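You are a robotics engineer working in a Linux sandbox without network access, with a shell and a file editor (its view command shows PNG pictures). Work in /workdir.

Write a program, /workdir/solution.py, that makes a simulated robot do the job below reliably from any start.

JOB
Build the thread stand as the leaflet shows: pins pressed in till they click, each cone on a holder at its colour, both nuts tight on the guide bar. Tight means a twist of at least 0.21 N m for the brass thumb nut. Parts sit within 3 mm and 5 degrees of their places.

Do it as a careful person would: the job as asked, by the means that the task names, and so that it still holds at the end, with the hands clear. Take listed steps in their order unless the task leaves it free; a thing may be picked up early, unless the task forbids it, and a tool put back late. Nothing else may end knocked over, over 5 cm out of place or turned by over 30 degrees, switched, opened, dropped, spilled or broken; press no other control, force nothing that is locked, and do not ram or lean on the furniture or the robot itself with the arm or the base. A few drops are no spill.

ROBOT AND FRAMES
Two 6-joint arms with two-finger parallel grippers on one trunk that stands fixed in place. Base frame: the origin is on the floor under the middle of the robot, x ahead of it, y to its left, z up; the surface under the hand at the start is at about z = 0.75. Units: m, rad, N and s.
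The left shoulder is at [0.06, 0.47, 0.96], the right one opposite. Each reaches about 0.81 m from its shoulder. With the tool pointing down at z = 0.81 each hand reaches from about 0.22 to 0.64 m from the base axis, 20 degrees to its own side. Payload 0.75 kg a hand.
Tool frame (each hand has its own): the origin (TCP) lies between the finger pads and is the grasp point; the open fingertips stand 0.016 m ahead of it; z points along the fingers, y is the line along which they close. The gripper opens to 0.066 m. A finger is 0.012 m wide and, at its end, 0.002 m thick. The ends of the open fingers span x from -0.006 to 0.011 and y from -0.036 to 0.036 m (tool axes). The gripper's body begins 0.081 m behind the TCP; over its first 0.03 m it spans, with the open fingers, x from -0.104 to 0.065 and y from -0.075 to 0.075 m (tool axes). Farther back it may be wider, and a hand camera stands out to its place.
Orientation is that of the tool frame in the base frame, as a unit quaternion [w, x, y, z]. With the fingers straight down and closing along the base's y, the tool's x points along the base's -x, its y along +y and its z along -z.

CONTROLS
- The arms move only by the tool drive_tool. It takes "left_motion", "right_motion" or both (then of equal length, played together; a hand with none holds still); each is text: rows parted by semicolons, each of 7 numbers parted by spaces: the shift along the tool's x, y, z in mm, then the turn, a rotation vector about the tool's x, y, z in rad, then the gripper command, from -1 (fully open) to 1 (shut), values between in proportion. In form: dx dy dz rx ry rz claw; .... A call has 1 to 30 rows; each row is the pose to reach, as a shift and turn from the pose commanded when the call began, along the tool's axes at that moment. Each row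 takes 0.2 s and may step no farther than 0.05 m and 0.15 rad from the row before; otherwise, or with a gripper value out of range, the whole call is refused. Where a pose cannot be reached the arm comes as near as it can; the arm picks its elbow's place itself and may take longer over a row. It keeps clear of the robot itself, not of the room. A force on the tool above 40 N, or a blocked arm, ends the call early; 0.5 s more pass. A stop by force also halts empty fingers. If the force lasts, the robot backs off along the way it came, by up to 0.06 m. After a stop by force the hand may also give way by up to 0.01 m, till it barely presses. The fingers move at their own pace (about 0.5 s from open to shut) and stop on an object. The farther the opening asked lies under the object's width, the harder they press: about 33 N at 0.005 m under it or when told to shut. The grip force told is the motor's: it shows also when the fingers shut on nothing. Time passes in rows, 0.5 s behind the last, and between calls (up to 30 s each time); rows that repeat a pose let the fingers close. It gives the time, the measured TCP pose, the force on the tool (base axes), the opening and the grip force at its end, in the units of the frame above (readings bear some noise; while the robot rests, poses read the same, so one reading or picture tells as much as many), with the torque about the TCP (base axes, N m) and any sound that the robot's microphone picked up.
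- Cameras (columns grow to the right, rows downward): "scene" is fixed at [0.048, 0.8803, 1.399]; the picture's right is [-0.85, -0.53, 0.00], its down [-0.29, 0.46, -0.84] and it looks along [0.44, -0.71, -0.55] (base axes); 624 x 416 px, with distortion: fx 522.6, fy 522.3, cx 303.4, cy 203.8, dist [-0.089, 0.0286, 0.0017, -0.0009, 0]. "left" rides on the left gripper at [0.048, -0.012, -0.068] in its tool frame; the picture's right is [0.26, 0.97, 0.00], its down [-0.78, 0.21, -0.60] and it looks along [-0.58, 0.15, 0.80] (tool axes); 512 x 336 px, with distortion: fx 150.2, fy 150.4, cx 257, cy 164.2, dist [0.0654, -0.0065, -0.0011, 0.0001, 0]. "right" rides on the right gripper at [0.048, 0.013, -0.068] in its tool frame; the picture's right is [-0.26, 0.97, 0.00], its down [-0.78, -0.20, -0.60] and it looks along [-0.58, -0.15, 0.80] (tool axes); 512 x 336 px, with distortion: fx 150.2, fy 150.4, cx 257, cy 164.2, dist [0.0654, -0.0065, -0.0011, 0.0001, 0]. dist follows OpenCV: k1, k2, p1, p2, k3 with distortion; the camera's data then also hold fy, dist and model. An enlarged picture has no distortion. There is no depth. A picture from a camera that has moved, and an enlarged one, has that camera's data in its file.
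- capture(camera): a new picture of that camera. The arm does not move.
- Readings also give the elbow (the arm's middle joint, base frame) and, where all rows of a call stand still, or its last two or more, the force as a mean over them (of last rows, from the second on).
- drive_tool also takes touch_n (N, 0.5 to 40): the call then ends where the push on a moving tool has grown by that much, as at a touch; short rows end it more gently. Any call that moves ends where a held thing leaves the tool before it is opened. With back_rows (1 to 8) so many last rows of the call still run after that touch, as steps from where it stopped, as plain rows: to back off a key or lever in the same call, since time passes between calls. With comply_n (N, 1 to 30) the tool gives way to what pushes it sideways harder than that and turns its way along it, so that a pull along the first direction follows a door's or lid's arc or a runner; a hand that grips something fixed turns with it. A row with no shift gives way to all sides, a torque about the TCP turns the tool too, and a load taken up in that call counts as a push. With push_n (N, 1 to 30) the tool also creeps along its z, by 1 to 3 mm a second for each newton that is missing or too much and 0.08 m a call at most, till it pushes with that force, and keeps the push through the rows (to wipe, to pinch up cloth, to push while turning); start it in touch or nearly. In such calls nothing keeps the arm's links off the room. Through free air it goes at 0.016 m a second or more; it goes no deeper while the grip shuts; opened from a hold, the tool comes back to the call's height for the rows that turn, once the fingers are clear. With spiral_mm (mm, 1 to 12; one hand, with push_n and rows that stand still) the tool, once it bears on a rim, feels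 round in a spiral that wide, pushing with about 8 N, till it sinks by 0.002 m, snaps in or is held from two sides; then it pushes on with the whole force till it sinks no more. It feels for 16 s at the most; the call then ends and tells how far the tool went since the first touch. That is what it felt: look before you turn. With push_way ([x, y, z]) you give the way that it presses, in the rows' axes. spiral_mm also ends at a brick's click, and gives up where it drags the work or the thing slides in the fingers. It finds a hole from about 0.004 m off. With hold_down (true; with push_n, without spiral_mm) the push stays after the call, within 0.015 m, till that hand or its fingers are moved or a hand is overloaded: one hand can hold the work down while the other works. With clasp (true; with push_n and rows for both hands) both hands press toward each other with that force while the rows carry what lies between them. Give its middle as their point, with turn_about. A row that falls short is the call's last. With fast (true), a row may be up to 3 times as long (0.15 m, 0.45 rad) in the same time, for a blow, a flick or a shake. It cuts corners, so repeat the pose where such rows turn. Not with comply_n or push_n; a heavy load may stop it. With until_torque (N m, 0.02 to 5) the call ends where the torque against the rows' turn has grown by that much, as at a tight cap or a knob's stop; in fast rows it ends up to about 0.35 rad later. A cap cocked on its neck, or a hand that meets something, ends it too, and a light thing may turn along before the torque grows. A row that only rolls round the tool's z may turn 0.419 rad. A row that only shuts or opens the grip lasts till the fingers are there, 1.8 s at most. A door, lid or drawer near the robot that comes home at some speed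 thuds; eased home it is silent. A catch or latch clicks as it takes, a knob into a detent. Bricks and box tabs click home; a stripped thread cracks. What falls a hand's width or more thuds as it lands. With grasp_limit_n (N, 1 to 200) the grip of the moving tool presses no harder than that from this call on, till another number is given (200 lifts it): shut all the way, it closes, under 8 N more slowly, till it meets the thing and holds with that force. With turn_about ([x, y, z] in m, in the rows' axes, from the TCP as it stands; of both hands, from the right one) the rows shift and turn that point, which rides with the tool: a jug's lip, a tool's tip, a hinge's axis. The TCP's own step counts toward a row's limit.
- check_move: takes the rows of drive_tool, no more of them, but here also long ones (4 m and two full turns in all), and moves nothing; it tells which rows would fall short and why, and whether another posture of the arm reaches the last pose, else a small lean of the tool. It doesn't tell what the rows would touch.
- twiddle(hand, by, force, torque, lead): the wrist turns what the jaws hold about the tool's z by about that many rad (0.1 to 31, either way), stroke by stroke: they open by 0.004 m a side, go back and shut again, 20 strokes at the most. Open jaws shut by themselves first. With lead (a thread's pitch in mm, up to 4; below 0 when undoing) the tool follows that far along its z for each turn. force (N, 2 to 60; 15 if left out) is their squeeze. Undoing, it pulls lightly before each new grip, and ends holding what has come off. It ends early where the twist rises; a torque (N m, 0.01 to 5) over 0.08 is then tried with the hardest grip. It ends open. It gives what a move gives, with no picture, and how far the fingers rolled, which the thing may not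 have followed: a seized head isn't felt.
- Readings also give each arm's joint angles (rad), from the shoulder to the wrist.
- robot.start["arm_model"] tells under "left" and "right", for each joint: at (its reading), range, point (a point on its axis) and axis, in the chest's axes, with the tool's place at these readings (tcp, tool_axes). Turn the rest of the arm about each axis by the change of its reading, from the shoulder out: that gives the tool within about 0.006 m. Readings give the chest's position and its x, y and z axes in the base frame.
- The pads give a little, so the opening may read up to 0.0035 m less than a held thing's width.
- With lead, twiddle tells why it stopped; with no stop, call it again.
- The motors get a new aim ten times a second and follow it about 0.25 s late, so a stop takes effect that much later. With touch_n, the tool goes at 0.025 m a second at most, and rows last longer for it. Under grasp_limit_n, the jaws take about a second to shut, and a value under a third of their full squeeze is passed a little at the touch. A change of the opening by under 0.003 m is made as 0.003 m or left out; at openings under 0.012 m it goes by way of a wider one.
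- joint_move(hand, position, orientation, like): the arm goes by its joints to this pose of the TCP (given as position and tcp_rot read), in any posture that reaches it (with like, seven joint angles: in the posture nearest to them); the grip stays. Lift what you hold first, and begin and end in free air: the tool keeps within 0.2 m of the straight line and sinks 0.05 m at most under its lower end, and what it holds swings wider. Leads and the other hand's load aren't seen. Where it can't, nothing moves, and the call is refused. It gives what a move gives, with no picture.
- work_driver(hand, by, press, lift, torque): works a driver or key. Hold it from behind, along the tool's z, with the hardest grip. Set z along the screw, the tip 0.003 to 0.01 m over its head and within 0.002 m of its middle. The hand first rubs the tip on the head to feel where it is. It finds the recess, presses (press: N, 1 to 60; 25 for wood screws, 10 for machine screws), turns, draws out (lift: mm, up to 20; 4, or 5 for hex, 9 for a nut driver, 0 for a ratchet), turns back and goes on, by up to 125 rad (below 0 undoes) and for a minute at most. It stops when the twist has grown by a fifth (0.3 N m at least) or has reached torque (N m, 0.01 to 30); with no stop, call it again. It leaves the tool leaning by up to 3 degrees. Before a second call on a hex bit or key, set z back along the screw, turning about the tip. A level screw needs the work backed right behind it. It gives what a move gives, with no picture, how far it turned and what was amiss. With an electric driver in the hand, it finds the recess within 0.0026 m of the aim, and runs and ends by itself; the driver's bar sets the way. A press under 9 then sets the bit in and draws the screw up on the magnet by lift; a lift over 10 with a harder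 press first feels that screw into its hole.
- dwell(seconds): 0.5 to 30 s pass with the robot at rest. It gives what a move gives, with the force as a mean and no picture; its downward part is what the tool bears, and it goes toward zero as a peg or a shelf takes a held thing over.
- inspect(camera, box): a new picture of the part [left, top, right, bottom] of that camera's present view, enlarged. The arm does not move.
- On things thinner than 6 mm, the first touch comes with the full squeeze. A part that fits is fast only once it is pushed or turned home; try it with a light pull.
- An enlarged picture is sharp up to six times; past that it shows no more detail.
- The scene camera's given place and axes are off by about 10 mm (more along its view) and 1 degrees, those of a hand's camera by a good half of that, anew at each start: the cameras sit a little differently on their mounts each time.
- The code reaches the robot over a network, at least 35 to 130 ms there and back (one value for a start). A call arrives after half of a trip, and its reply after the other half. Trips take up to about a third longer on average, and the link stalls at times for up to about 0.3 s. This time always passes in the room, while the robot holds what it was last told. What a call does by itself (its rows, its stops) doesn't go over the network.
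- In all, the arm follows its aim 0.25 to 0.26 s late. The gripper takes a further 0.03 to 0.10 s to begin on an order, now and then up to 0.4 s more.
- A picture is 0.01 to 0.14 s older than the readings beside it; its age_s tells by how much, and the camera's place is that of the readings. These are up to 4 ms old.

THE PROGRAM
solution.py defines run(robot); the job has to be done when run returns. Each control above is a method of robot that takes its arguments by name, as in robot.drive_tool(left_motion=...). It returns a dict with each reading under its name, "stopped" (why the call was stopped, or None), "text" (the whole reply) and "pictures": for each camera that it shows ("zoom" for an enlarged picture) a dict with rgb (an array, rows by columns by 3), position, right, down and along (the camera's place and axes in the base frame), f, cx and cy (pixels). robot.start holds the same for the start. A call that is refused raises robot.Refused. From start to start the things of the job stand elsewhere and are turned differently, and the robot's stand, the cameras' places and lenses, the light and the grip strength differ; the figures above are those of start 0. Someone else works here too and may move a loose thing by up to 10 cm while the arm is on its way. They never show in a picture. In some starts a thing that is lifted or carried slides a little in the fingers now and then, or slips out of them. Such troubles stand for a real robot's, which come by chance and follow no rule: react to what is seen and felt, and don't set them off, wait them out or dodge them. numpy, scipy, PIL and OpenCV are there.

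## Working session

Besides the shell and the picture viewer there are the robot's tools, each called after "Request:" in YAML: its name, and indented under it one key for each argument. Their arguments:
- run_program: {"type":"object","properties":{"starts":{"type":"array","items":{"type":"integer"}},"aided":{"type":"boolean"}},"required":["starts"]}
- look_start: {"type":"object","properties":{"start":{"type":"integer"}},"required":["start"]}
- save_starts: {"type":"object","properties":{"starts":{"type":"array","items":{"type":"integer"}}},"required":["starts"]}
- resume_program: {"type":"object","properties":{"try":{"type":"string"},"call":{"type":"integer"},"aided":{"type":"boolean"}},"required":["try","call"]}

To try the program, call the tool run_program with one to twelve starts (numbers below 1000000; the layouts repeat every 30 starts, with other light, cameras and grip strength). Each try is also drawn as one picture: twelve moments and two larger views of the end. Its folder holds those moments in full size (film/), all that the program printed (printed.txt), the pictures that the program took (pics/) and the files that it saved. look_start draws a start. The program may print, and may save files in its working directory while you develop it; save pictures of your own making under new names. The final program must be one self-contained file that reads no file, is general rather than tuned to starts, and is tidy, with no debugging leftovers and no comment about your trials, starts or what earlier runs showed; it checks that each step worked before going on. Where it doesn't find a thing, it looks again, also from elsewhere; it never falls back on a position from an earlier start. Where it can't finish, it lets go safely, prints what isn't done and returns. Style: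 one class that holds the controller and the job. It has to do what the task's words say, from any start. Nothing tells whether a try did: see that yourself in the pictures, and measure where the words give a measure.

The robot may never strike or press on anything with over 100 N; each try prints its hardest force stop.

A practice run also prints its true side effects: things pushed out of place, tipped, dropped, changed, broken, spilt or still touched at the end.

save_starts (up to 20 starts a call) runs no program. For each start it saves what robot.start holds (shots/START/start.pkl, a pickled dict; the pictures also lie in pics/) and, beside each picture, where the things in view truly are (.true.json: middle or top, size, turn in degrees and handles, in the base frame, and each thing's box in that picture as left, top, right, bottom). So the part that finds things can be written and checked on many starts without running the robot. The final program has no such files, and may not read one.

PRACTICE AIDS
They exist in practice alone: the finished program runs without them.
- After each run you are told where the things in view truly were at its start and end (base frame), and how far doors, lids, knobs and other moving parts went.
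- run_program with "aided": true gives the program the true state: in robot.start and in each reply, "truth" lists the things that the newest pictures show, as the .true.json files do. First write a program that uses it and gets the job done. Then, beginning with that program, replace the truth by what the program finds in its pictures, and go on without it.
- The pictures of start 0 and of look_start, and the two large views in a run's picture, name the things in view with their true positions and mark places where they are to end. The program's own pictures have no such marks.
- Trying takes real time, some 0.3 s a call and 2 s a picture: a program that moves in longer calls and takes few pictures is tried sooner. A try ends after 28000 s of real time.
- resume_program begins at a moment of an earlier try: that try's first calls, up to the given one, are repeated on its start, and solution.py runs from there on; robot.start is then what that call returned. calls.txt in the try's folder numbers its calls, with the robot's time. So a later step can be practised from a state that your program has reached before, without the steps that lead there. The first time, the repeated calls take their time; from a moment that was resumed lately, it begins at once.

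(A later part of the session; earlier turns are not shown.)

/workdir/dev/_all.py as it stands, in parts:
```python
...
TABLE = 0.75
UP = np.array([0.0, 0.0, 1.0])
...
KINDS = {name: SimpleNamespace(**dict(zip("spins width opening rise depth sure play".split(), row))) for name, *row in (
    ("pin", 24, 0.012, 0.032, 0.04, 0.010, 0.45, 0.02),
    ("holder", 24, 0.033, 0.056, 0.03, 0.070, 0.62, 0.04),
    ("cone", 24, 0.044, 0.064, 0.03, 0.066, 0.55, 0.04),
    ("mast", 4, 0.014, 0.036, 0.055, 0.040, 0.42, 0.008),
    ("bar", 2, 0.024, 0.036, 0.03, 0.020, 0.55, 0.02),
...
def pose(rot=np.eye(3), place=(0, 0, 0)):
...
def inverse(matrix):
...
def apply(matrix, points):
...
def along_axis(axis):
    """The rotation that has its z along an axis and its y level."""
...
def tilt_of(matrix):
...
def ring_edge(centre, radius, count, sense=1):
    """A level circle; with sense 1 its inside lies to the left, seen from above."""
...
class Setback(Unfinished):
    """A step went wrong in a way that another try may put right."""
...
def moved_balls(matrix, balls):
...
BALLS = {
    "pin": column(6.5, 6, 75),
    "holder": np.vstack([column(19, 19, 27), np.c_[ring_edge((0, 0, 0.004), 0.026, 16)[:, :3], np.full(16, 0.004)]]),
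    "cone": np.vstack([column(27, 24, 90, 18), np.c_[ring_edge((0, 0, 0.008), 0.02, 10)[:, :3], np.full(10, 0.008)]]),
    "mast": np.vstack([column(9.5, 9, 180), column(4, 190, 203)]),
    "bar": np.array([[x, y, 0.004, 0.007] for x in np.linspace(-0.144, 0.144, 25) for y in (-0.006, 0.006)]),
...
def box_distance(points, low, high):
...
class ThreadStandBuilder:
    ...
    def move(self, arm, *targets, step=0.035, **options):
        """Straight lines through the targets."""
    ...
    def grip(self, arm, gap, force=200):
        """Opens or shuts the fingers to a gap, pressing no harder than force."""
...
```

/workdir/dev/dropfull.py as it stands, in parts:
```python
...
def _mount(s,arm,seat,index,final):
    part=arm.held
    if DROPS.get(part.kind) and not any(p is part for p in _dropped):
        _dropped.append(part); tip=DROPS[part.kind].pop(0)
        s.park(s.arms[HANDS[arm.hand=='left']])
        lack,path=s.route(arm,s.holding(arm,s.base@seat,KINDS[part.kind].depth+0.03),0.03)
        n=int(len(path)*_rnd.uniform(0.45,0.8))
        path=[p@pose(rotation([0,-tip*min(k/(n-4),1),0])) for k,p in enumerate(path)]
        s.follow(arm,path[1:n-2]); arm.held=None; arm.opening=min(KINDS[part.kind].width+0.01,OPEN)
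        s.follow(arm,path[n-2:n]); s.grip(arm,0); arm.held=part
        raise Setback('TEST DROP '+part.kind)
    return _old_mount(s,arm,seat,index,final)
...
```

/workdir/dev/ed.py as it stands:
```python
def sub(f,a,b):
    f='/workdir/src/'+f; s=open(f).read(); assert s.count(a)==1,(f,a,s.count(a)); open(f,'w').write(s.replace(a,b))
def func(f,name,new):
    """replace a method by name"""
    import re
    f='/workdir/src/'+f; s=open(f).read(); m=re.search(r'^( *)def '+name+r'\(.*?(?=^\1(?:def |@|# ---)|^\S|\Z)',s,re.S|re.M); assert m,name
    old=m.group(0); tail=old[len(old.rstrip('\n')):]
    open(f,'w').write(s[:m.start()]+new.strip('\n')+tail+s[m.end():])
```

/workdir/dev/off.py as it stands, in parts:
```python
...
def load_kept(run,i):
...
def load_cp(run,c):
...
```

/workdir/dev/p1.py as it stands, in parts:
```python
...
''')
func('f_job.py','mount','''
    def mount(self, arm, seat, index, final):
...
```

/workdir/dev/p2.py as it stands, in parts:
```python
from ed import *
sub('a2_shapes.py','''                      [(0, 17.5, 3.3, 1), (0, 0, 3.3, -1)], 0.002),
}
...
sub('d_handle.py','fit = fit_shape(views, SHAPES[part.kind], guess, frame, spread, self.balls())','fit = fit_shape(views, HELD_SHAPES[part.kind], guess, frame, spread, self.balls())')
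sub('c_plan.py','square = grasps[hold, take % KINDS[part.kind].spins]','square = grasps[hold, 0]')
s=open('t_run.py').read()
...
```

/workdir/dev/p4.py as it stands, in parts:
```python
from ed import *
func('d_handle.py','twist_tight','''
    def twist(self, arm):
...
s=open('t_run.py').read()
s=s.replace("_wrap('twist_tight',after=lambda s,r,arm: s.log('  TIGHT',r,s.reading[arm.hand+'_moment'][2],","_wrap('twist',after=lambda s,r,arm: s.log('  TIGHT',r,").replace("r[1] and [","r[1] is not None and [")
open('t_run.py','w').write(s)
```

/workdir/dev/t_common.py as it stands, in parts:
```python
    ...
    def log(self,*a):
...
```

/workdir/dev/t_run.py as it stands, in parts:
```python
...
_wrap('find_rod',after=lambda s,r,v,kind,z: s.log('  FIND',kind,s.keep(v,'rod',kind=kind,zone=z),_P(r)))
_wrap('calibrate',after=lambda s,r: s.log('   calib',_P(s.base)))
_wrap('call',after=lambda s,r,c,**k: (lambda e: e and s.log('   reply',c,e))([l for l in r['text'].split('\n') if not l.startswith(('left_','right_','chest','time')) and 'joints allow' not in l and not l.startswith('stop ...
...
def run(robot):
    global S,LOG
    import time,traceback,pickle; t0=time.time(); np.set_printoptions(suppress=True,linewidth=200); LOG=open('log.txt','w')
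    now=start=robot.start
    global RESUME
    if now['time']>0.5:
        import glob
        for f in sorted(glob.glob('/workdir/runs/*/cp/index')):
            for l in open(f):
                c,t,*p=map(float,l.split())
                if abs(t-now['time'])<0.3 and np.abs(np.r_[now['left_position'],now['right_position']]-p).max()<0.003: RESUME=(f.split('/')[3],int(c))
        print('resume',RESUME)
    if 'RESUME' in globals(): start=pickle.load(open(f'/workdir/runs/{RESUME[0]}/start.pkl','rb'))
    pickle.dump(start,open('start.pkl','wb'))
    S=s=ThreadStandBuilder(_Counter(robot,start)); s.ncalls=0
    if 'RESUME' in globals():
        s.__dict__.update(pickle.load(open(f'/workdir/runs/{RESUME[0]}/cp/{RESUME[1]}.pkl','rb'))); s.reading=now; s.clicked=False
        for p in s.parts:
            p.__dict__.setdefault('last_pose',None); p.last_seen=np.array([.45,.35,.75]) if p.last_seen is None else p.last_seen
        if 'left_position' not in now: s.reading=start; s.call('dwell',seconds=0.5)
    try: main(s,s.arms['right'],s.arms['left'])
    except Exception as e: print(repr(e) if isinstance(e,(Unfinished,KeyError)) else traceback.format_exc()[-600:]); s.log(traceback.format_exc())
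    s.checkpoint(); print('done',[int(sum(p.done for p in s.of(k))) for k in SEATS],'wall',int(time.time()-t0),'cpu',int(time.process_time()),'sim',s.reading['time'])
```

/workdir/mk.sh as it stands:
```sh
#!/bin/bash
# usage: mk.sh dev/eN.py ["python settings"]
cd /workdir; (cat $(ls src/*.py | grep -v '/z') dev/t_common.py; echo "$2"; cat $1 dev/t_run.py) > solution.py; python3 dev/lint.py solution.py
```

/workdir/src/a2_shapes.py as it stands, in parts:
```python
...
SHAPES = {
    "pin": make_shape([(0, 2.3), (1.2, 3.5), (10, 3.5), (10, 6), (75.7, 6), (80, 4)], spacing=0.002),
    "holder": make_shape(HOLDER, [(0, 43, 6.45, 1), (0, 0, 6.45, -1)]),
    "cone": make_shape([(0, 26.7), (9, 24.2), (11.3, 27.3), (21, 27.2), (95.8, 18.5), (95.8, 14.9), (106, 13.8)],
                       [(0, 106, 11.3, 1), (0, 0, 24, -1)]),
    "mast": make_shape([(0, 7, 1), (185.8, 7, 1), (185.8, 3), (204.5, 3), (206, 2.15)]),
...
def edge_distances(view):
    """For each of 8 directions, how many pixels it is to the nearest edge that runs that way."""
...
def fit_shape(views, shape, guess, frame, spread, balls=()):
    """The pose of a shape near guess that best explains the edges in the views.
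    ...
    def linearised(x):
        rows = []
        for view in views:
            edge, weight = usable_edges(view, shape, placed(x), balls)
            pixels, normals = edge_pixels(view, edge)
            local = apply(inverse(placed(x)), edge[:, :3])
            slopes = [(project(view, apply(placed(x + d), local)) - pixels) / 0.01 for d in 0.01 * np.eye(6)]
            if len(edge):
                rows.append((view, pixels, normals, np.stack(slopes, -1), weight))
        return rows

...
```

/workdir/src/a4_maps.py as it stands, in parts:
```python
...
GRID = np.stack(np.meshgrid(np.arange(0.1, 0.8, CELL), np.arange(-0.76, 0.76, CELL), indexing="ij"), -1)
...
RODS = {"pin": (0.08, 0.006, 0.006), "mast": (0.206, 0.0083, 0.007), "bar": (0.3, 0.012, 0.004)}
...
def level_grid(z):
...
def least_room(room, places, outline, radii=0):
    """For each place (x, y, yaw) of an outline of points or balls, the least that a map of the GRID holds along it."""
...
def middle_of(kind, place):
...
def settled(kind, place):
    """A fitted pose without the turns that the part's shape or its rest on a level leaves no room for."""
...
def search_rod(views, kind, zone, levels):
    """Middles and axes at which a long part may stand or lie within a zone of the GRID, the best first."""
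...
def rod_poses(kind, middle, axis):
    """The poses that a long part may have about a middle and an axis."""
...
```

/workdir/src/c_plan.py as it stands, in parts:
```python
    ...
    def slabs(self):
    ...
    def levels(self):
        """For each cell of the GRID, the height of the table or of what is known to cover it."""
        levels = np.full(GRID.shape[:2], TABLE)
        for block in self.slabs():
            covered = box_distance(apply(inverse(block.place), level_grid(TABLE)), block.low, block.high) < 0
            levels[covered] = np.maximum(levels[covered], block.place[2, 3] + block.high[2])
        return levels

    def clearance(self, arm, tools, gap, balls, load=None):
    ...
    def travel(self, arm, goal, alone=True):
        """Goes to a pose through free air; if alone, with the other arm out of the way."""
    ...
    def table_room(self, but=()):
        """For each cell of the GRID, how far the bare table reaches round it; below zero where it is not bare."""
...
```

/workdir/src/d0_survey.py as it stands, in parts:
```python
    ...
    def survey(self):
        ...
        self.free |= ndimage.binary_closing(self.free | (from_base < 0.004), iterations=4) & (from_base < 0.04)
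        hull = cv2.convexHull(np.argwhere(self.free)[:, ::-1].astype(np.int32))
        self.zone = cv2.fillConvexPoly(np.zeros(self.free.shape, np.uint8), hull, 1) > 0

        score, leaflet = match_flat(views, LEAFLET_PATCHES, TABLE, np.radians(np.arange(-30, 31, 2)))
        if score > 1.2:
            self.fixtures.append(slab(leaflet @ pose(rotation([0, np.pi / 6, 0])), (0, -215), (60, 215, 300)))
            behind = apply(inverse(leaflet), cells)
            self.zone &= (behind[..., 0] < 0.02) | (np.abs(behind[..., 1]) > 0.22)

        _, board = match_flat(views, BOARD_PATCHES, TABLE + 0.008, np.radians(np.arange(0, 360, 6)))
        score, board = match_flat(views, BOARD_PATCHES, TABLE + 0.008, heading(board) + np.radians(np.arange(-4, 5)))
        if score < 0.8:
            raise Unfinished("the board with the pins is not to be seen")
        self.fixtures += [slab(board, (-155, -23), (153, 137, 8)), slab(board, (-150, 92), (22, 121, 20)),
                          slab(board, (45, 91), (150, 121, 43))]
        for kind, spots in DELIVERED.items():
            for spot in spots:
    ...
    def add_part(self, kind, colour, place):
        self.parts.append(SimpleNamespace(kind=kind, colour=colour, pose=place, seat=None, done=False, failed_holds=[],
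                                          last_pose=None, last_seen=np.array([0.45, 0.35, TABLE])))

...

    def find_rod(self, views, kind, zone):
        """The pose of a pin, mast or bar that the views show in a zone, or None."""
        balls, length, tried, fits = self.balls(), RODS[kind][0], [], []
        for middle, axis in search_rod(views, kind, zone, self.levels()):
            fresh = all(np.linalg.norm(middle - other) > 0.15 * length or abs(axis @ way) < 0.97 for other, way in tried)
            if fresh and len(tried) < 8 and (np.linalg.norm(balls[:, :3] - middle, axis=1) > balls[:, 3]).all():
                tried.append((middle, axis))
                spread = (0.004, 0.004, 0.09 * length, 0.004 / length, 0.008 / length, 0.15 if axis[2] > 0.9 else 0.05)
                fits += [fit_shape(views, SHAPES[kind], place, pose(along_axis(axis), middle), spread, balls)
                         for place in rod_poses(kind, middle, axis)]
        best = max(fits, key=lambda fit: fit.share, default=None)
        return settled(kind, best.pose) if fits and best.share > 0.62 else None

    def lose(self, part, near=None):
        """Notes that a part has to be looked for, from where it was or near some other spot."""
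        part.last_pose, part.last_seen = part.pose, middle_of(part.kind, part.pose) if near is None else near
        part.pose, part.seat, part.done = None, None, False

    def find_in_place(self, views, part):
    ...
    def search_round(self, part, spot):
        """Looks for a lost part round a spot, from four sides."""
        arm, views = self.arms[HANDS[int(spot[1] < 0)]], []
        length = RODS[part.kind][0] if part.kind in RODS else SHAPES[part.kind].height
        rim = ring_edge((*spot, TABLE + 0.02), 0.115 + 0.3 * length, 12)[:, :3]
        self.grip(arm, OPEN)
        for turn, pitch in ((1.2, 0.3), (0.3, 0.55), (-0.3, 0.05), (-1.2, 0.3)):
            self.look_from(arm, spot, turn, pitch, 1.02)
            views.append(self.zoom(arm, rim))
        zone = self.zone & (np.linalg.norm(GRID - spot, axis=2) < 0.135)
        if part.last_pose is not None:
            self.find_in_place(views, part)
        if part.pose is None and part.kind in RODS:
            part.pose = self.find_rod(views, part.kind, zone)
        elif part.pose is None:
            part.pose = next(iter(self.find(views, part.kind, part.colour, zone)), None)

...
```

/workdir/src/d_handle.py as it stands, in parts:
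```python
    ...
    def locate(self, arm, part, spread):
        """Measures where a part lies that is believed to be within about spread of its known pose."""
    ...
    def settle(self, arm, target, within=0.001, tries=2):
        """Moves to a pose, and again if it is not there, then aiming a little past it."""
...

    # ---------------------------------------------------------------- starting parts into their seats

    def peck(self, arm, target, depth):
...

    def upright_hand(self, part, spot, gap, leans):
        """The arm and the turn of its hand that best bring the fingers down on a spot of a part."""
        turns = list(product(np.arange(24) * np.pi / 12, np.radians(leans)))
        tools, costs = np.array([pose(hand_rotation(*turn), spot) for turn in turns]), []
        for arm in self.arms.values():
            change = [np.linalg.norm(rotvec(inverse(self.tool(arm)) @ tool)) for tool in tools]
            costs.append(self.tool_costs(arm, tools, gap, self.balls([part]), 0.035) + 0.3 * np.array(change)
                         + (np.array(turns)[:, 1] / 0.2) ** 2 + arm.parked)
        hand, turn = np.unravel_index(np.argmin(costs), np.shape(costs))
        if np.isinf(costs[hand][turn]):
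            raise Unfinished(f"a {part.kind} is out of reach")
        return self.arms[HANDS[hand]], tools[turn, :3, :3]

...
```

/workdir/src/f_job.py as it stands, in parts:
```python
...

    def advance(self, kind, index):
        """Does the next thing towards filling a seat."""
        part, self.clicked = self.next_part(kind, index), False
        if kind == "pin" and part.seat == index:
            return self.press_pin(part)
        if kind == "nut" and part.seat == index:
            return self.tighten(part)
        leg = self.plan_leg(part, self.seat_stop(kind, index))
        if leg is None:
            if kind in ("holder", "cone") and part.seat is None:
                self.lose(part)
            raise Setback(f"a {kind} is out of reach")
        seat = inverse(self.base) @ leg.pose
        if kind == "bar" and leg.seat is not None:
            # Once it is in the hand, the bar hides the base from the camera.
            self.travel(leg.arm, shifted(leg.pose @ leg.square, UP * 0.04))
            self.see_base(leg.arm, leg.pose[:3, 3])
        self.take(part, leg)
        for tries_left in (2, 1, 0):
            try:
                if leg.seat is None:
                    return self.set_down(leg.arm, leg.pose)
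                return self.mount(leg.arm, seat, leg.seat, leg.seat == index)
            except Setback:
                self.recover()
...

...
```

```bash
cd /workdir && grep -v '    move\|    grip\|travel\|press \|base n' runs/059_start120/log.txt | sed -n 1,200p | cut -c1-150 | grep -v peck | sed -n 8,120p
```

```text
149 c67  part nut yellow [369.0 -207.0 758.0] ax [0.0 0.0] yaw -90
149 c67  part nut yellow [369.0 -267.0 758.0] ax [0.0 0.0] yaw -90
149 c67  part cone red [510.0 410.1 755.7] ax [0.0 0.0] yaw 0
149 c67  part cone yellow [348.2 407.0 758.2] ax [0.0 0.0] yaw 0
149 c67  part cone green [552.8 590.5 788.1] ax [27.1 -48.5] yaw 119
149 c67  part cone blue [499.4 511.8 754.0] ax [0.0 0.0] yaw 0
149 c67  part holder grey [509.8 320.3 756.6] ax [0.0 0.0] yaw 0
149 c67  part holder grey [429.9 318.6 756.3] ax [0.0 0.0] yaw 0
149 c67  part holder grey [349.5 316.9 757.0] ax [0.0 0.0] yaw 0
149 c67  part holder grey [595.8 297.2 757.0] ax [0.0 0.0] yaw 0
149 c67 base [334.5 79.3 750.0] ax [0.0 0.0] yaw 91
149 c67 STATION [334.5 79.3 750.0] ax [0.0 0.0] yaw 91 False
149 c67 BASE [334.5 79.3 750.0] ax [0.0 0.0] yaw 91
149 c67 ADVANCE pin 3
149 c67  LEG pin [422.0 -121.0 760.0] ax [0.0 0.0] yaw -90 cost 4.5 left grasp 60 [-60 38 0] to 3 [345.6 187.5 756.0] ax [-0.0 0.0] yaw -149
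153 c70       #19 pin [420.2 -123.2 761.5] ax [-0.1 0.3] yaw -90 sh 0.80 mv [-1.8 -2.2 1.5]
154 c72       #20 pin [420.0 -123.1 761.7] ax [-0.1 0.5] yaw -90 sh 0.79 mv [-0.1 0.1 0.1]
162 c78       #21 pin [420.0 -123.3 801.6] ax [-0.6 0.3] yaw -60 sh 0.94 mv [-0.1 -1.0 0.1]
168 c80    reply drive_tool ['heard: thud']
169 c81 !! Setback TEST DROP pin
169 c81   LOSE pin grey None [420.0 -123.1 761.7] ax [-0.1 0.5] yaw -90
192 c93       #22 pin [347.2 187.3 762.6] ax [-0.3 -0.2] yaw 91 sh 0.23 mv [1.5 -0.2 4.6]
192 c93   FIND pin 23 [359.5 113.2 773.1] ax [-53.6 -20.1] yaw -159
192 c93 ADVANCE pin 3
192 c93  LEG pin [422.0 -166.0 760.0] ax [0.0 0.0] yaw -90 cost 5.4 right grasp 55 [-75 46 0] to 3 [345.6 187.5 756.0] ax [-0.0 -0.0] yaw 76
210 c97       #24 pin [420.1 -166.8 760.3] ax [-0.1 0.2] yaw -90 sh 0.89 mv [-1.9 -0.8 0.3]
211 c99       #25 pin [420.1 -166.5 760.1] ax [-0.2 0.3] yaw -90 sh 0.87 mv [0.0 0.2 -0.1]
218 c105       #26 pin [420.2 -166.1 801.8] ax [-0.5 1.4] yaw -76 sh 0.88 mv [-1.4 -1.0 -2.1]
226 c107    reply drive_tool ['heard: thud']
228 c108 !! Setback TEST DROP pin
228 c108   LOSE pin grey None [420.1 -166.5 760.1] ax [-0.2 0.3] yaw -90
251 c120   FIND pin 27 [359.7 112.7 772.3] ax [-53.8 -19.8] yaw -160
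251 c120 ADVANCE pin 3
251 c120  LEG pin [422.0 -211.0 760.0] ax [0.0 0.0] yaw -90 cost 5.5 right grasp 55 [-75 46 0] to 3 [345.6 187.5 756.0] ax [-0.0 -0.0] yaw 76
268 c124       #28 pin [420.7 -211.4 760.4] ax [-0.2 0.1] yaw -90 sh 0.88 mv [-1.3 -0.4 0.4]
269 c126       #29 pin [421.0 -211.1 760.2] ax [-0.2 0.2] yaw -90 sh 0.88 mv [0.2 0.4 -0.2]
275 c130       #30 pin [419.8 -211.9 801.6] ax [-0.1 -0.9] yaw -75 sh 0.91 mv [-1.1 1.9 1.2]
282 c132    reply drive_tool ['heard: thud']
283 c133 !! Setback TEST DROP pin
283 c133   LOSE pin grey None [421.0 -211.1 760.2] ax [-0.2 0.2] yaw -90
306 c145   FIND pin 31 [359.4 113.1 773.0] ax [-53.2 -21.3] yaw 22
306 c145 ADVANCE pin 3
306 c145  LEG pin [422.0 -256.0 760.0] ax [0.0 0.0] yaw -90 cost 5.5 right grasp 55 [-90 46 0] to 3 [345.6 187.5 756.0] ax [-0.0 -0.0] yaw 76
324 c149       #32 pin [420.4 -256.8 760.1] ax [0.1 0.0] yaw -90 sh 0.88 mv [-1.6 -0.8 0.1]
325 c151       #33 pin [420.6 -256.5 760.0] ax [0.1 0.1] yaw -90 sh 0.88 mv [0.2 0.3 -0.1]
333 c157       #34 pin [419.0 -256.3 803.7] ax [-0.2 -0.4] yaw -90 sh 0.92 mv [-0.3 1.5 2.1]
339 c159    reply drive_tool ['heard: thud']
340 c160 !! Setback TEST DROP pin
340 c160   LOSE pin grey None [420.6 -256.5 760.0] ax [0.1 0.1] yaw -90
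359 c171   FIND pin 35 [419.2 -51.4 755.8] ax [-5.6 57.0] yaw 96
359 c171 ADVANCE pin 3
359 c175  LEG pin [359.5 113.2 773.1] ax [-53.6 -20.1] yaw -159 cost 18.5 left grasp 42 [21 -1 0] to None [538.3 158.3 756.0] ax [-40.5 -40.5] yaw -18
376 c179       #36 pin [359.2 113.1 771.8] ax [-53.4 -20.7] yaw -160 sh 0.79 mv [-0.3 -0.1 -1.3]
376 c179       #37 pin [359.1 113.1 772.4] ax [-53.4 -20.7] yaw 39 sh 0.87 mv [-0.3 -0.1 -0.7]
376 c179       #38 pin [282.9 83.5 777.7] ax [53.4 20.5] yaw 16 sh 0.72 mv [-1.6 -1.7 3.6]
377 c181       #39 pin [359.3 112.6 772.4] ax [-53.5 -20.6] yaw 44 sh 0.94 mv [0.2 -0.5 0.0]
377 c181       #40 pin [359.1 112.5 772.4] ax [-53.5 -20.6] yaw -110 sh 0.92 mv [-0.0 -0.6 -0.0]
377 c181       #41 pin [283.3 83.3 773.5] ax [53.5 20.6] yaw 32 sh 0.73 mv [-1.3 -0.9 3.3]
384 c186       #42 pin [359.7 111.7 811.8] ax [-53.3 -20.9] yaw -3 sh 1.00 mv [0.4 -0.0 -0.0]
388 c188       #43 pin [538.3 159.8 783.0] ax [-40.9 -40.1] yaw -40 sh 0.92 mv [-0.4 -0.2 -0.9]
394 c193       #44 pin [538.3 159.0 756.6] ax [-40.4 -40.7] yaw -136 sh 0.86 mv [0.4 -0.1 0.6]
394 c193       #45 pin [538.3 159.0 756.6] ax [-40.3 -40.7] yaw 167 sh 0.85 mv [0.3 -0.1 0.6]
394 c193       #46 pin [482.0 101.5 762.3] ax [39.1 40.7] yaw 53 sh 0.73 mv [0.6 -1.0 6.3]
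394 c193 ADVANCE pin 3
394 c193  LEG pin [538.3 159.0 756.6] ax [-40.4 -40.7] yaw -135 cost 8.7 left grasp 57 [-135 -34 0] to 3 [345.6 187.5 756.0] ax [0.0 -0.0] yaw -179
405 c197       #47 pin [539.6 158.8 754.0] ax [-40.4 -40.6] yaw -131 sh 0.82 mv [1.3 -0.2 -2.6]
405 c197       #48 pin [539.5 158.7 753.7] ax [-40.5 -40.5] yaw -133 sh 0.82 mv [1.2 -0.3 -2.9]
405 c197       #49 pin [479.7 99.1 762.6] ax [40.0 39.6] yaw 49 sh 0.78 mv [-2.3 -3.1 5.9]
407 c199       #50 pin [538.5 158.4 756.3] ax [-40.5 -40.6] yaw -134 sh 0.81 mv [-1.1 -0.4 2.3]
407 c199       #51 pin [538.5 158.4 756.2] ax [-40.5 -40.6] yaw -146 sh 0.80 mv [-1.1 -0.4 2.2]
407 c199       #52 pin [481.0 100.8 758.6] ax [40.5 40.4] yaw 62 sh 0.69 mv [-2.2 -1.4 4.3]
413 c204       #53 pin [537.0 158.4 796.8] ax [-40.3 -40.7] yaw -177 sh 0.89 mv [0.6 0.6 -0.7]
421 c208       #55 pin [344.2 186.8 787.9] ax [-0.2 -0.1] yaw -179 sh 0.88 mv [0.4 -0.3 -1.8]
421 c208      foot [-0.7 -1.0 21.8]
423 c210       #57 pin [343.7 186.5 773.3] ax [-0.0 0.2] yaw -179 sh 0.91 mv [-0.1 -0.4 0.1]
423 c210      foot [-0.9 -1.3 7.2]
426 c212       #59 pin [344.0 188.0 763.8] ax [1.4 0.4] yaw -179 sh 0.90 mv [-1.2 0.2 -0.2]
426 c212      foot [-0.7 -0.2 -2.3]
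434 c220   PRESS False err [2.9 -1.5 -2.2] [0.3 -1.2 0.8] F [-1 2 15] gap 0.0108
439 c223 ADVANCE pin 3
445 c226       #62 pin [346.4 187.5 759.6] ax [2.8 -1.5] yaw -179 sh 0.87 mv [0.2 -0.3 -1.2]
456 c236    reply drive_tool ['heard: snap']
456 c236   PRESS True err [0.1 0.2 1.2] [0.2 0.4 0.0] F [-5 5 24] gap 0.0
458 c237 ADVANCE pin 2
458 c241  LEG pin [359.7 112.7 772.3] ax [-53.8 -19.8] yaw -160 cost 18.9 left grasp 42 [20 -1 0] to None [538.3 158.3 756.0] ax [-40.5 -40.5] yaw -18
467 c245       #63 pin [348.3 116.0 769.9] ax [-53.7 -19.9] yaw -160 sh 0.30 mv [-11.4 3.3 -2.4]
467 c245       #64 pin [349.8 117.5 764.9] ax [-49.5 -27.9] yaw -153 sh 0.32 mv [-9.9 4.8 -7.4]
467 c245       #65 pin [288.8 82.2 772.8] ax [53.1 21.5] yaw -24 sh 0.36 mv [4.2 -2.8 -1.0]
467 c245   LOSE pin grey None [359.7 112.7 772.3] ax [-53.8 -19.8] yaw -160
467 c245 !! Setback a pin is not where it was
485 c256       #66 pin [346.1 114.2 758.4] ax [-0.5 0.7] yaw 91 sh 0.25 mv [-1.3 -1.5 0.4]
485 c256       #67 pin [356.5 112.4 771.6] ax [-53.8 -19.6] yaw -160 sh 0.16 mv [-3.2 -0.3 -0.7]
485 c256   FIND pin 68 None
511 c266       #69 pin [346.9 114.1 757.4] ax [-0.2 0.2] yaw 91 sh 0.21 mv [-0.4 -1.7 -0.6]
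511 c266       #70 pin [351.4 116.6 770.0] ax [-54.0 -19.1] yaw -159 sh 0.31 mv [-8.3 3.9 -2.2]
511 c266   FIND pin 71 [447.3 27.9 755.5] ax [39.3 41.6] yaw 47
511 c266 ADVANCE pin 2
511 c268  LEG pin [359.4 113.1 773.0] ax [-53.2 -21.3] yaw 22 cost 18.7 left grasp 42 [22 2 0] to None [528.3 208.3 756.0] ax [-40.5 -40.5] yaw -18
525 c271       #72 pin [348.1 116.2 769.8] ax [-52.9 -22.0] yaw 22 sh 0.38 mv [-11.3 3.1 -3.2]
525 c271       #73 pin [349.5 117.6 765.3] ax [-49.0 -29.1] yaw -155 sh 0.36 mv [-9.9 4.5 -7.7]
525 c271       #74 pin [277.7 78.0 773.6] ax [50.0 27.7] yaw 20 sh 0.31 mv [-7.4 -5.3 2.8]
525 c271   LOSE pin grey None [359.4 113.1 773.0] ax [-53.2 -21.3] yaw 22
525 c271 !! Setback a pin is not where it was
542 c282       #75 pin [347.5 116.0 764.3] ax [0.3 0.3] yaw 91 sh 0.27 mv [0.1 0.3 6.3]
542 c282       #76 pin [356.4 112.9 773.1] ax [-53.3 -20.8] yaw 22 sh 0.19 mv [-3.0 -0.2 0.1]
542 c282   FIND pin 77 None
569 c292       #78 pin [347.0 114.4 758.4] ax [-0.0 0.1] yaw 91 sh 0.23 mv [-0.4 -1.3 0.4]
569 c292       #79 pin [350.2 115.7 772.2] ax [-53.4 -20.7] yaw 22 sh 0.30 mv [-9.2 2.6 -0.8]
569 c292   FIND pin 80 [614.2 152.9 859.5] ax [21.8 1.9] yaw 5
569 c292 ADVANCE pin 2
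569 c292  LEG pin [614.2 152.9 859.5] ax [21.8 1.9] yaw 5 cost 5.8 left grasp 57 [-5 34 -7] to 2 [347.4 115.7 756.0] ax [-0.1 0.2] yaw 61
581 c295       #81 pin [614.7 167.2 859.8] ax [21.8 2.8] yaw 6 sh 0.39 mv [0.5 14.2 0.3]
581 c295   LOSE pin grey None [614.2 152.9 859.5] ax [21.8 1.9] yaw 5
```

```bash
cd /workdir && awk '$1>=630' runs/059_start120/log.txt | grep -v 'press \|base n' | grep -v peck | cut -c1-150 | sed -n 1,75p | grep -v 'travel.*1.0[0-9]*\]' | tail -48
```

```text
674 c338 ADVANCE pin 2
674 c338  LEG pin [611.7 151.4 857.4] ax [21.8 1.9] yaw 5 cost 5.7 left grasp 57 [-5 34 -7] to 2 [347.4 115.7 756.0] ax [-0.1 0.2] yaw 61
679 c339     travel left [0.603 0.162 0.968] [-5 34 -7] err [2.2 -1.8 4.3] [-0.3 -0.8 -0.2] F [-4 2 1] gap 0.0321
679 c341       #89 pin [616.5 143.4 857.7] ax [21.7 1.9] yaw 5 sh 0.36 mv [4.8 -8.0 0.2]
679 c341   LOSE pin grey None [611.7 151.4 857.4] ax [21.8 1.9] yaw 5
679 c341 !! Setback a pin is not where it was
681 c342     grip [605.5 159.2 973.0] F [-1 1 1] gap 0.0519
683 c343     move err [-0.4 0.5 1.0] [0.1 0.1 0.1] F [-8 7 -4] gap 0.0519
685 c344     grip [605.2 159.6 1054.8] F [-2 1 -1] gap 0.0659
699 c352       #90 pin [604.7 147.3 854.1] ax [21.7 1.7] yaw 5 sh 0.53 mv [-7.0 -4.1 -3.4]
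699 c352   FIND pin 91 [644.4 247.7 912.1] ax [12.1 8.3] yaw 35
699 c352 ADVANCE pin 2
699 c352  LEG pin [644.4 247.7 912.1] ax [12.1 8.3] yaw 35 cost 5.0 left grasp 55 [-2 35 -13] to 2 [347.4 115.7 756.0] ax [-0.1 0.2] yaw 61
710 c355       #92 pin [648.1 243.4 914.1] ax [12.2 8.6] yaw 35 sh 0.47 mv [3.7 -4.3 1.9]
712 c356     move err [0.9 -0.7 1.1] [-0.0 -0.3 0.3] F [-8 2 -0] gap 0.0321
713 c357     move err [-2.0 0.2 -3.4] [-0.0 0.7 0.1] F [-2 -0 0] gap 0.0321
714 c358     move err [-0.3 0.4 -0.7] [0.2 -0.0 -0.3] F [-9 3 -2] gap 0.0321
715 c359     grip [660.7 252.5 967.9] F [-8 3 -1] gap 0.0
715 c359 !! Setback the fingers have missed a pin
717 c360     grip [662.8 252.5 967.6] F [-2 0 0] gap 0.02
719 c361     move err [0.3 0.9 1.1] [0.1 -0.0 -0.1] F [-11 3 -3] gap 0.02
719 c361 ADVANCE pin 2
719 c361  LEG pin [648.1 243.4 914.1] ax [12.2 8.6] yaw 35 cost 5.2 left grasp 55 [10 33 -9] to 2 [347.4 115.7 756.0] ax [-0.1 0.2] yaw 61
721 c364       #93 pin [658.5 233.4 913.3] ax [12.2 7.9] yaw 34 sh 0.45 mv [10.4 -10.0 -0.8]
724 c365     move err [0.9 -0.2 1.4] [0.1 -0.2 -0.0] F [-10 4 -0] gap 0.0321
724 c366     move err [-0.6 0.3 -4.4] [-0.1 0.1 0.1] F [12 -6 1] gap 0.0321
725 c367     move err [-0.2 0.9 2.3] [-0.3 0.2 0.4] F [-10 4 -2] gap 0.0321
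727 c368     grip [670.7 241.7 970.2] F [-8 3 -1] gap 0.0
727 c368 !! Setback the fingers have missed a pin
728 c369     grip [671.2 240.4 970.7] F [-1 0 1] gap 0.02
730 c370     move err [1.0 0.5 3.3] [0.1 -0.1 -0.0] F [2 -1 -2] gap 0.02
730 c370 ADVANCE pin 2
730 c370  LEG pin [658.5 233.4 913.3] ax [12.2 7.9] yaw 34 cost 5.5 left grasp 55 [-15 37 -16] to 2 [347.4 115.7 756.0] ax [-0.1 0.2] yaw 61
733 c373       #94 pin [660.6 229.3 913.8] ax [11.8 7.2] yaw 34 sh 0.47 mv [2.1 -4.1 0.5]
735 c374     move err [1.2 -0.3 2.1] [-0.4 -0.3 0.1] F [-8 2 -1] gap 0.0321
736 c375     move err [-2.0 0.5 -5.3] [0.3 0.8 -0.2] F [5 -1 2] gap 0.0321
737 c376     move err [1.1 -0.5 6.4] [-0.0 -0.3 -0.1] F [1 -0 0] gap 0.0321
738 c377     grip [674.0 235.6 976.3] F [-4 2 -2] gap 0.0
738 c377 !! Setback the fingers have missed a pin
740 c378     grip [674.2 235.7 976.6] F [-6 2 -2] gap 0.02
742 c379     move err [-0.8 -0.0 0.2] [0.2 -0.2 0.2] F [2 -0 -3] gap 0.02
742 c379 ADVANCE pin 2
742 c379  LEG pin [660.6 229.3 913.8] ax [11.8 7.2] yaw 34 cost 6.8 left grasp 57 [-37 53 -24] to 2 [347.4 115.7 756.0] ax [-0.1 0.2] yaw 61
744 c382       #95 pin [650.2 218.3 917.8] ax [11.8 7.1] yaw 34 sh 0.33 mv [-10.3 -11.0 4.1]
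744 c382   LOSE pin grey None [660.6 229.3 913.8] ax [11.8 7.2] yaw 34
744 c382 !! Setback a pin is not where it was
746 c383     grip [642.6 293.3 1024.1] F [1 -0 1] gap 0.0519
748 c384     move err [-0.1 0.2 0.5] [0.0 -0.3 0.1] F [2 -0 -3] gap 0.0519
```

```bash
cd /workdir/dev && python3 - <<'E'
from ed import *
func('d0_survey.py','find_rod','''
    def find_rod(self, views, kind, zone):
        """The pose of a pin, mast or bar that the views show in a zone, or None."""
        balls, length, tried, fits = self.balls(), RODS[kind][0], [], []

        def unclaimed(middle):
            return (np.linalg.norm(balls[:, :3] - middle, axis=1) > balls[:, 3] + 0.003).all()

        for middle, axis in search_rod(views, kind, zone, self.levels()):
            fresh = all(np.linalg.norm(middle - other) > 0.15 * length or abs(axis @ way) < 0.97 for other, way in tried)
            if fresh and len(tried) < 10 and unclaimed(middle):
                tried.append((middle, axis))
                spread = (0.004, 0.004, 0.09 * length, 0.004 / length, 0.008 / length, 0.15 if axis[2] > 0.9 else 0.05)
                fits += [fit_shape(views, SHAPES[kind], place, pose(along_axis(axis), middle), spread, balls)
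                         for place in rod_poses(kind, middle, axis)]
        fits = [fit for fit in fits if fit.share > 0.62 and unclaimed(middle_of(kind, fit.pose))]
        return settled(kind, max(fits, key=lambda fit: fit.share).pose) if fits else None
''')
sub('a2_shapes.py','''        rows = []
        for view in views:
            edge, weight = usable_edges''','''        rows = []
        for view in views:
            edge_distances(view)
            edge, weight = usable_edges''')
sub('d0_survey.py','''            self.zone &= (behind[..., 0] < 0.02) | (np.abs(behind[..., 1]) > 0.22)
''','''            self.zone &= (behind[..., 0] < 0.02) | (np.abs(behind[..., 1]) > 0.22)
''')
sub('c_plan.py','''        for block in self.slabs():
            covered = box_distance(apply(inverse(block.place), level_grid(TABLE)), block.low, block.high) < 0
            levels[covered] = np.maximum(levels[covered], block.place[2, 3] + block.high[2])
''','''        for block in self.slabs():
            if block.high[2] < 0.05:
                covered = box_distance(apply(inverse(block.place), level_grid(TABLE)), block.low, block.high) < 0
                levels[covered] = np.maximum(levels[covered], block.place[2, 3] + block.high[2])
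''')
E
cd .. && cat > /tmp/a.py <<'E'
import sys,time,re; sys.path.insert(0,'/workdir/dev')
import off
from off import *
run='runs/059_start120'
cps=[int(l.split()[0]) for l in open(run+'/cp/index')]
F=off.fit_shape; R=[]
def fs(*a): f=F(*a); R.append(f); return f
off.fit_shape=fs
for m in re.finditer(r'c(\d+)   FIND pin (\d+)',open(run+'/log.txt').read()):
    c,n=int(m[1]),int(m[2]); s=load_cp(run,max(x for x in cps if x<c-5)); d=load_kept(run,n); R.clear()
    P=s.find_rod(d['views'],'pin',d['zone']); R.sort(key=lambda f:-f.share); seen=[]
    print(n,np.round(GRID[d['zone']].mean(0),2),None if P is None else np.round(middle_of('pin',P),3),end=' | ')
    for f in R:
        mm=middle_of('pin',f.pose)
        if len(seen)<3 and all(np.linalg.norm(mm-o)>0.02 for o in seen): seen.append(mm); print(f'{f.share:.2f}',np.round(mm*1000).astype(int),end=' ')
    print()
E
python3 /tmp/a.py
```

```text
23 [0.36 0.16] [0.322 0.099 0.773] | 0.78 [322  99 773] 
27 [0.39 0.16] None | 0.75 [322  99 773] 0.52 [335 116 769] 0.44 [390 199 766] 
31 [0.45 0.1 ] [ 0.412 -0.013  0.764] | 0.76 [322  98 772] 0.69 [412 -13 764] 0.65 [478  54 757] 
35 [ 0.51 -0.  ] [ 0.415 -0.012  0.756] | 0.73 [415 -12 756] 0.65 [488 -63 758] 0.64 [480  50 758] 
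68 [0.34 0.1 ] None | 0.58 [407 -13 769] 0.57 [356 207 766] 0.52 [389 209 768] 
71 [0.5 0.1] [0.475 0.057 0.757] | 0.65 [475  57 757] 0.50 [397  35 765] 0.45 [391 128 765] 
77 [0.34 0.1 ] None | 0.59 [410  -3 768] 0.52 [393  25 767] 0.50 [396 128 764] 
80 [0.51 0.1 ] None | 0.80 [478  53 751] 0.44 [396  25 768] 0.43 [391 178 768] 
83 [0.6  0.15] [0.673 0.183 0.758] | 0.73 [673 183 758] 0.69 [675 237 759] 0.68 [670 136 759] 
87 [0.6  0.15] [0.676 0.231 0.757] | 0.72 [676 231 757] 0.72 [673 182 758] 0.70 [673 155 756] 
91 [0.6  0.15] [0.675 0.228 0.758] | 0.73 [675 228 758] 0.71 [674 194 758] 0.70 [673 116 751] 
```

```bash
cd /workdir/dev && python3 - <<'E'
from ed import *
sub('d0_survey.py','''self.find_rod(views, part.kind, zone)''','''self.find_rod(views, part.kind, zone & ndimage.binary_erosion(self.zone, iterations=8))''')
sub('d_handle.py','''    def upright_hand(self, part, spot, gap, leans):''','''    def upright_hand(self, part, spot, gap, leans, yaws=np.arange(24) * np.pi / 12):''')
sub('d_handle.py','product(np.arange(24) * np.pi / 12, np.radians(leans))','product(yaws, np.radians(leans))')
sub('d_handle.py','''    # ---------------------------------------------------------------- starting parts into their seats
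''','''    def dislodge(self, part):
        """Rakes a part that cannot be grasped where it lies towards more room, with the tips of the shut fingers."""
        balls, middle = moved_balls(part.pose, BALLS[part.kind]), middle_of(part.kind, part.pose)
        ways = ring_edge((0, 0, 0), 1, 16)[:, :3]
        room = least_room(self.table_room([part]), 0.04 * ways, balls, balls[:, 3])
        way = ways[(np.minimum(room, 0.05) + 0.1 * ways @ ((0.4, 0, 0) - middle)).argmax()]
        in_line = np.abs((balls[:, :3] - middle) @ np.cross(UP, way)) < balls[:, 3]
        behind = ((middle - balls[:, :3]) @ way + balls[:, 3])[in_line].max() - 0.0025
        yaws = np.arctan2(way[1], way[0]) + np.radians([-110, -90, -70, 70, 90, 110])
        arm, rot = self.upright_hand(part, middle - behind * way + UP * 0.03, 0, (0, 15, -15, 30), yaws)

        def tips_at(ahead, above):
            tips = middle_of(part.kind, part.pose) + (ahead - behind) * way + UP * above
            return pose(rot, tips - 0.016 * rot[:, 2])

        arm.opening = KINDS[part.kind].opening
        self.travel(arm, tips_at(0, 0.07))
        self.locate(arm, part, 0.004)
        self.grip(arm, 0)
        self.move(arm, tips_at(0, 0.03))
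        self.settle(arm, tips_at(0, 0.016))
        self.move(arm, tips_at(0, 0.003), tips_at(0.008, 0), tips_at(0.04, 0), step=0.004)
        self.move(arm, tips_at(0.034, 0), tips_at(0.034, 0.07))
        self.lose(part, middle + 0.04 * way)

    # ---------------------------------------------------------------- starting parts into their seats
''')
sub('f_job.py','''        if leg is None:
            if kind in ("holder", "cone") and part.seat is None:
                self.lose(part)
            raise Setback(f"a {kind} is out of reach")
''','''        if leg is None:
            return self.come_at(part)
''')
sub('f_job.py','''    def advance(self''','''    def come_at(self, part):
        """Deals with a part that no hold reaches: looks at it anew, and if that does not help, moves it."""
        if part.seat is not None or (part.kind in ("pin", "mast") and tilt_of(part.pose) < 0.5):
            part.blocked = False
        if part.blocked:
            self.dislodge(part)
        else:
            self.lose(part)
        part.blocked = not part.blocked

    def advance(self''')
sub('d0_survey.py','last_pose=None, last_seen','blocked=False, last_pose=None, last_seen')
E
cd .. && sed -i "s/p.__dict__.setdefault('last_pose',None);/p.__dict__.setdefault('last_pose',None); p.__dict__.setdefault('blocked',False);/; s/^_wrap('calibrate'/_wrap('dislodge',before=lambda s,p: s.log('  RAKE',p.kind,_P(p.pose)))\n&/" dev/t_run.py && python3 - <<'E'
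s=open('/workdir/dev/dropfull.py').read()
s=s.replace("""    if DROPS.get(part.kind) and not any(p is part for p in _dropped):
        _dropped.append(part); tip=DROPS[part.kind].pop(0)
""","""    tip=DROPS[part.kind].pop(0) if DROPS.get(part.kind) else None
    if tip is not None:
""")
open('/workdir/dev/dropfull.py','w').write(s)
E
sed -i 's/FIND\\|/FIND\\|RAKE\\|/' sumlog.sh; grep ADVANCE runs/059_start120/log.txt | tr '\n' ';'; ./mk.sh dev/dropfull.py "SEED=5; STOP='holder'; DROPS=dict(holder=[0.7,None,0.9,None,0.6])"
```

```text
149 c67 ADVANCE pin 3;192 c93 ADVANCE pin 3;251 c120 ADVANCE pin 3;306 c145 ADVANCE pin 3;359 c171 ADVANCE pin 3;394 c193 ADVANCE pin 3;439 c223 ADVANCE pin 3;458 c237 ADVANCE pin 2;511 c266 ADVANCE pin 2;569 c292 ADVANCE pin 2;624 c315 ADVANCE pin 2;674 c338 ADVANCE pin 2;699 c352 ADVANCE pin 2;719 c361 ADVANCE pin 2;730 c370 ADVANCE pin 2;742 c379 ADVANCE pin 2;765 c393 ADVANCE pin 2;ok 2334 lines
```

Request:
resume_program:
  try: "059_start120"
  call: 237

```text
start 120: the program ran to its end; ended at 768 s after 135 calls; force stops 0; side effects: none; picture: runs/060_start120/film.png
truly, at the start (base frame, m): thread stand base middle [0.552, 0.068, 0.778], turned 83.0 degrees; cone holder middle [0.352, 0.316, 0.779], turned -89.0 degrees; red thread cone middle [0.51, 0.409, 0.811], turned -89.0 degrees; cone holder middle [0.432, 0.317, 0.779], turned -89.0 degrees; yellow thread cone middle [0.35, 0.406, 0.811], turned -89.0 degrees; cone holder middle [0.512, 0.319, 0.779], turned -89.0 degrees; green thread cone middle [0.581, 0.538, 0.772], turned 10.0 degrees; cone holder middle [0.598, 0.295, 0.779], turned 15.0 degrees; blue thread cone middle [0.504, 0.512, 0.803], turned -177.0 degrees; square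 mast middle [0.417, -0.32, 0.861], turned -91.0 degrees; square mast middle [0.417, -0.384, 0.861], turned -91.0 degrees; thread guide bar middle [0.312, -0.255, 0.772], turned -91.0 degrees; spool pin middle [0.419, -0.124, 0.8], turned -91.0 degrees; spool pin middle [0.419, -0.169, 0.8], turned -91.0 degrees; spool pin middle [0.419, -0.214, 0.8], turned -91.0 degrees; spool pin middle [0.418, -0.259, 0.8], turned -91.0 degrees
truly, at the end (base frame, m): thread stand base middle [0.335, 0.079, 0.778], turned 91.0 degrees; cone holder middle [0.352, 0.316, 0.779], turned -89.0 degrees; red thread cone middle [0.51, 0.409, 0.811], turned -89.0 degrees; cone holder middle [0.432, 0.317, 0.779], turned -89.0 degrees; yellow thread cone middle [0.35, 0.406, 0.811], turned -89.0 degrees; cone holder middle [0.512, 0.319, 0.779], turned -89.0 degrees; green thread cone middle [0.581, 0.538, 0.772], turned 10.0 degrees; cone holder middle [0.598, 0.295, 0.779], turned 15.0 degrees; blue thread cone middle [0.504, 0.512, 0.803], turned -177.0 degrees; square mast middle [0.417, -0.32, 0.861], turned -90.0 degrees; square mast middle [0.416, -0.384, 0.861], turned -90.0 degrees; thread guide bar middle [0.311, -0.255, 0.772], turned -90.0 degrees; spool pin middle [0.348, 0.187, 0.796], turned 170.0 degrees; spool pin middle [0.478, 0.052, 0.756], turned 135.0 degrees; spool pin middle [0.415, -0.014, 0.756], turned 5.0 degrees; spool pin middle [0.491, -0.061, 0.756], turned -104.0 degrees
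resume ('059_start120', 237)
467 c245 !! Setback a pin is not where it was
528 c271 !! Setback a pin is not where it was
694 c337 !! Setback a pin lies otherwise than it seemed
710 c343 !! Setback the right arm does not reach [ 0.557 -0.229  0.839]
736 c352 !! Setback a pin lies otherwise than it seemed
740 c354 !! Setback the right arm does not reach [ 0.386 -0.044  0.889]
744 c356 !! Setback the right arm does not reach [ 0.382 -0.048  0.894]
748 c358 !! Setback the right arm does not reach [ 0.379 -0.047  0.899]
751 c360 !! Setback the right arm does not reach [ 0.379 -0.047  0.899]
754 c362 !! Setback the right arm does not reach [ 0.379 -0.047  0.899]
757 c364 !! Setback the right arm does not reach [ 0.379 -0.047  0.9  ]
760 c366 !! Setback the right arm does not reach [ 0.379 -0.047  0.9  ]
762 c368 !! Setback the right arm does not reach [ 0.379 -0.047  0.9  ]
765 c370 !! Setback the right arm does not reach [ 0.379 -0.047  0.9  ]
768 c372 !! Unfinished a pin could not be fitted
Unfinished('a pin could not be fitted')
done [1, 0, 0, 0, 0, 0] wall 327 cpu 76 sim 768.3
```

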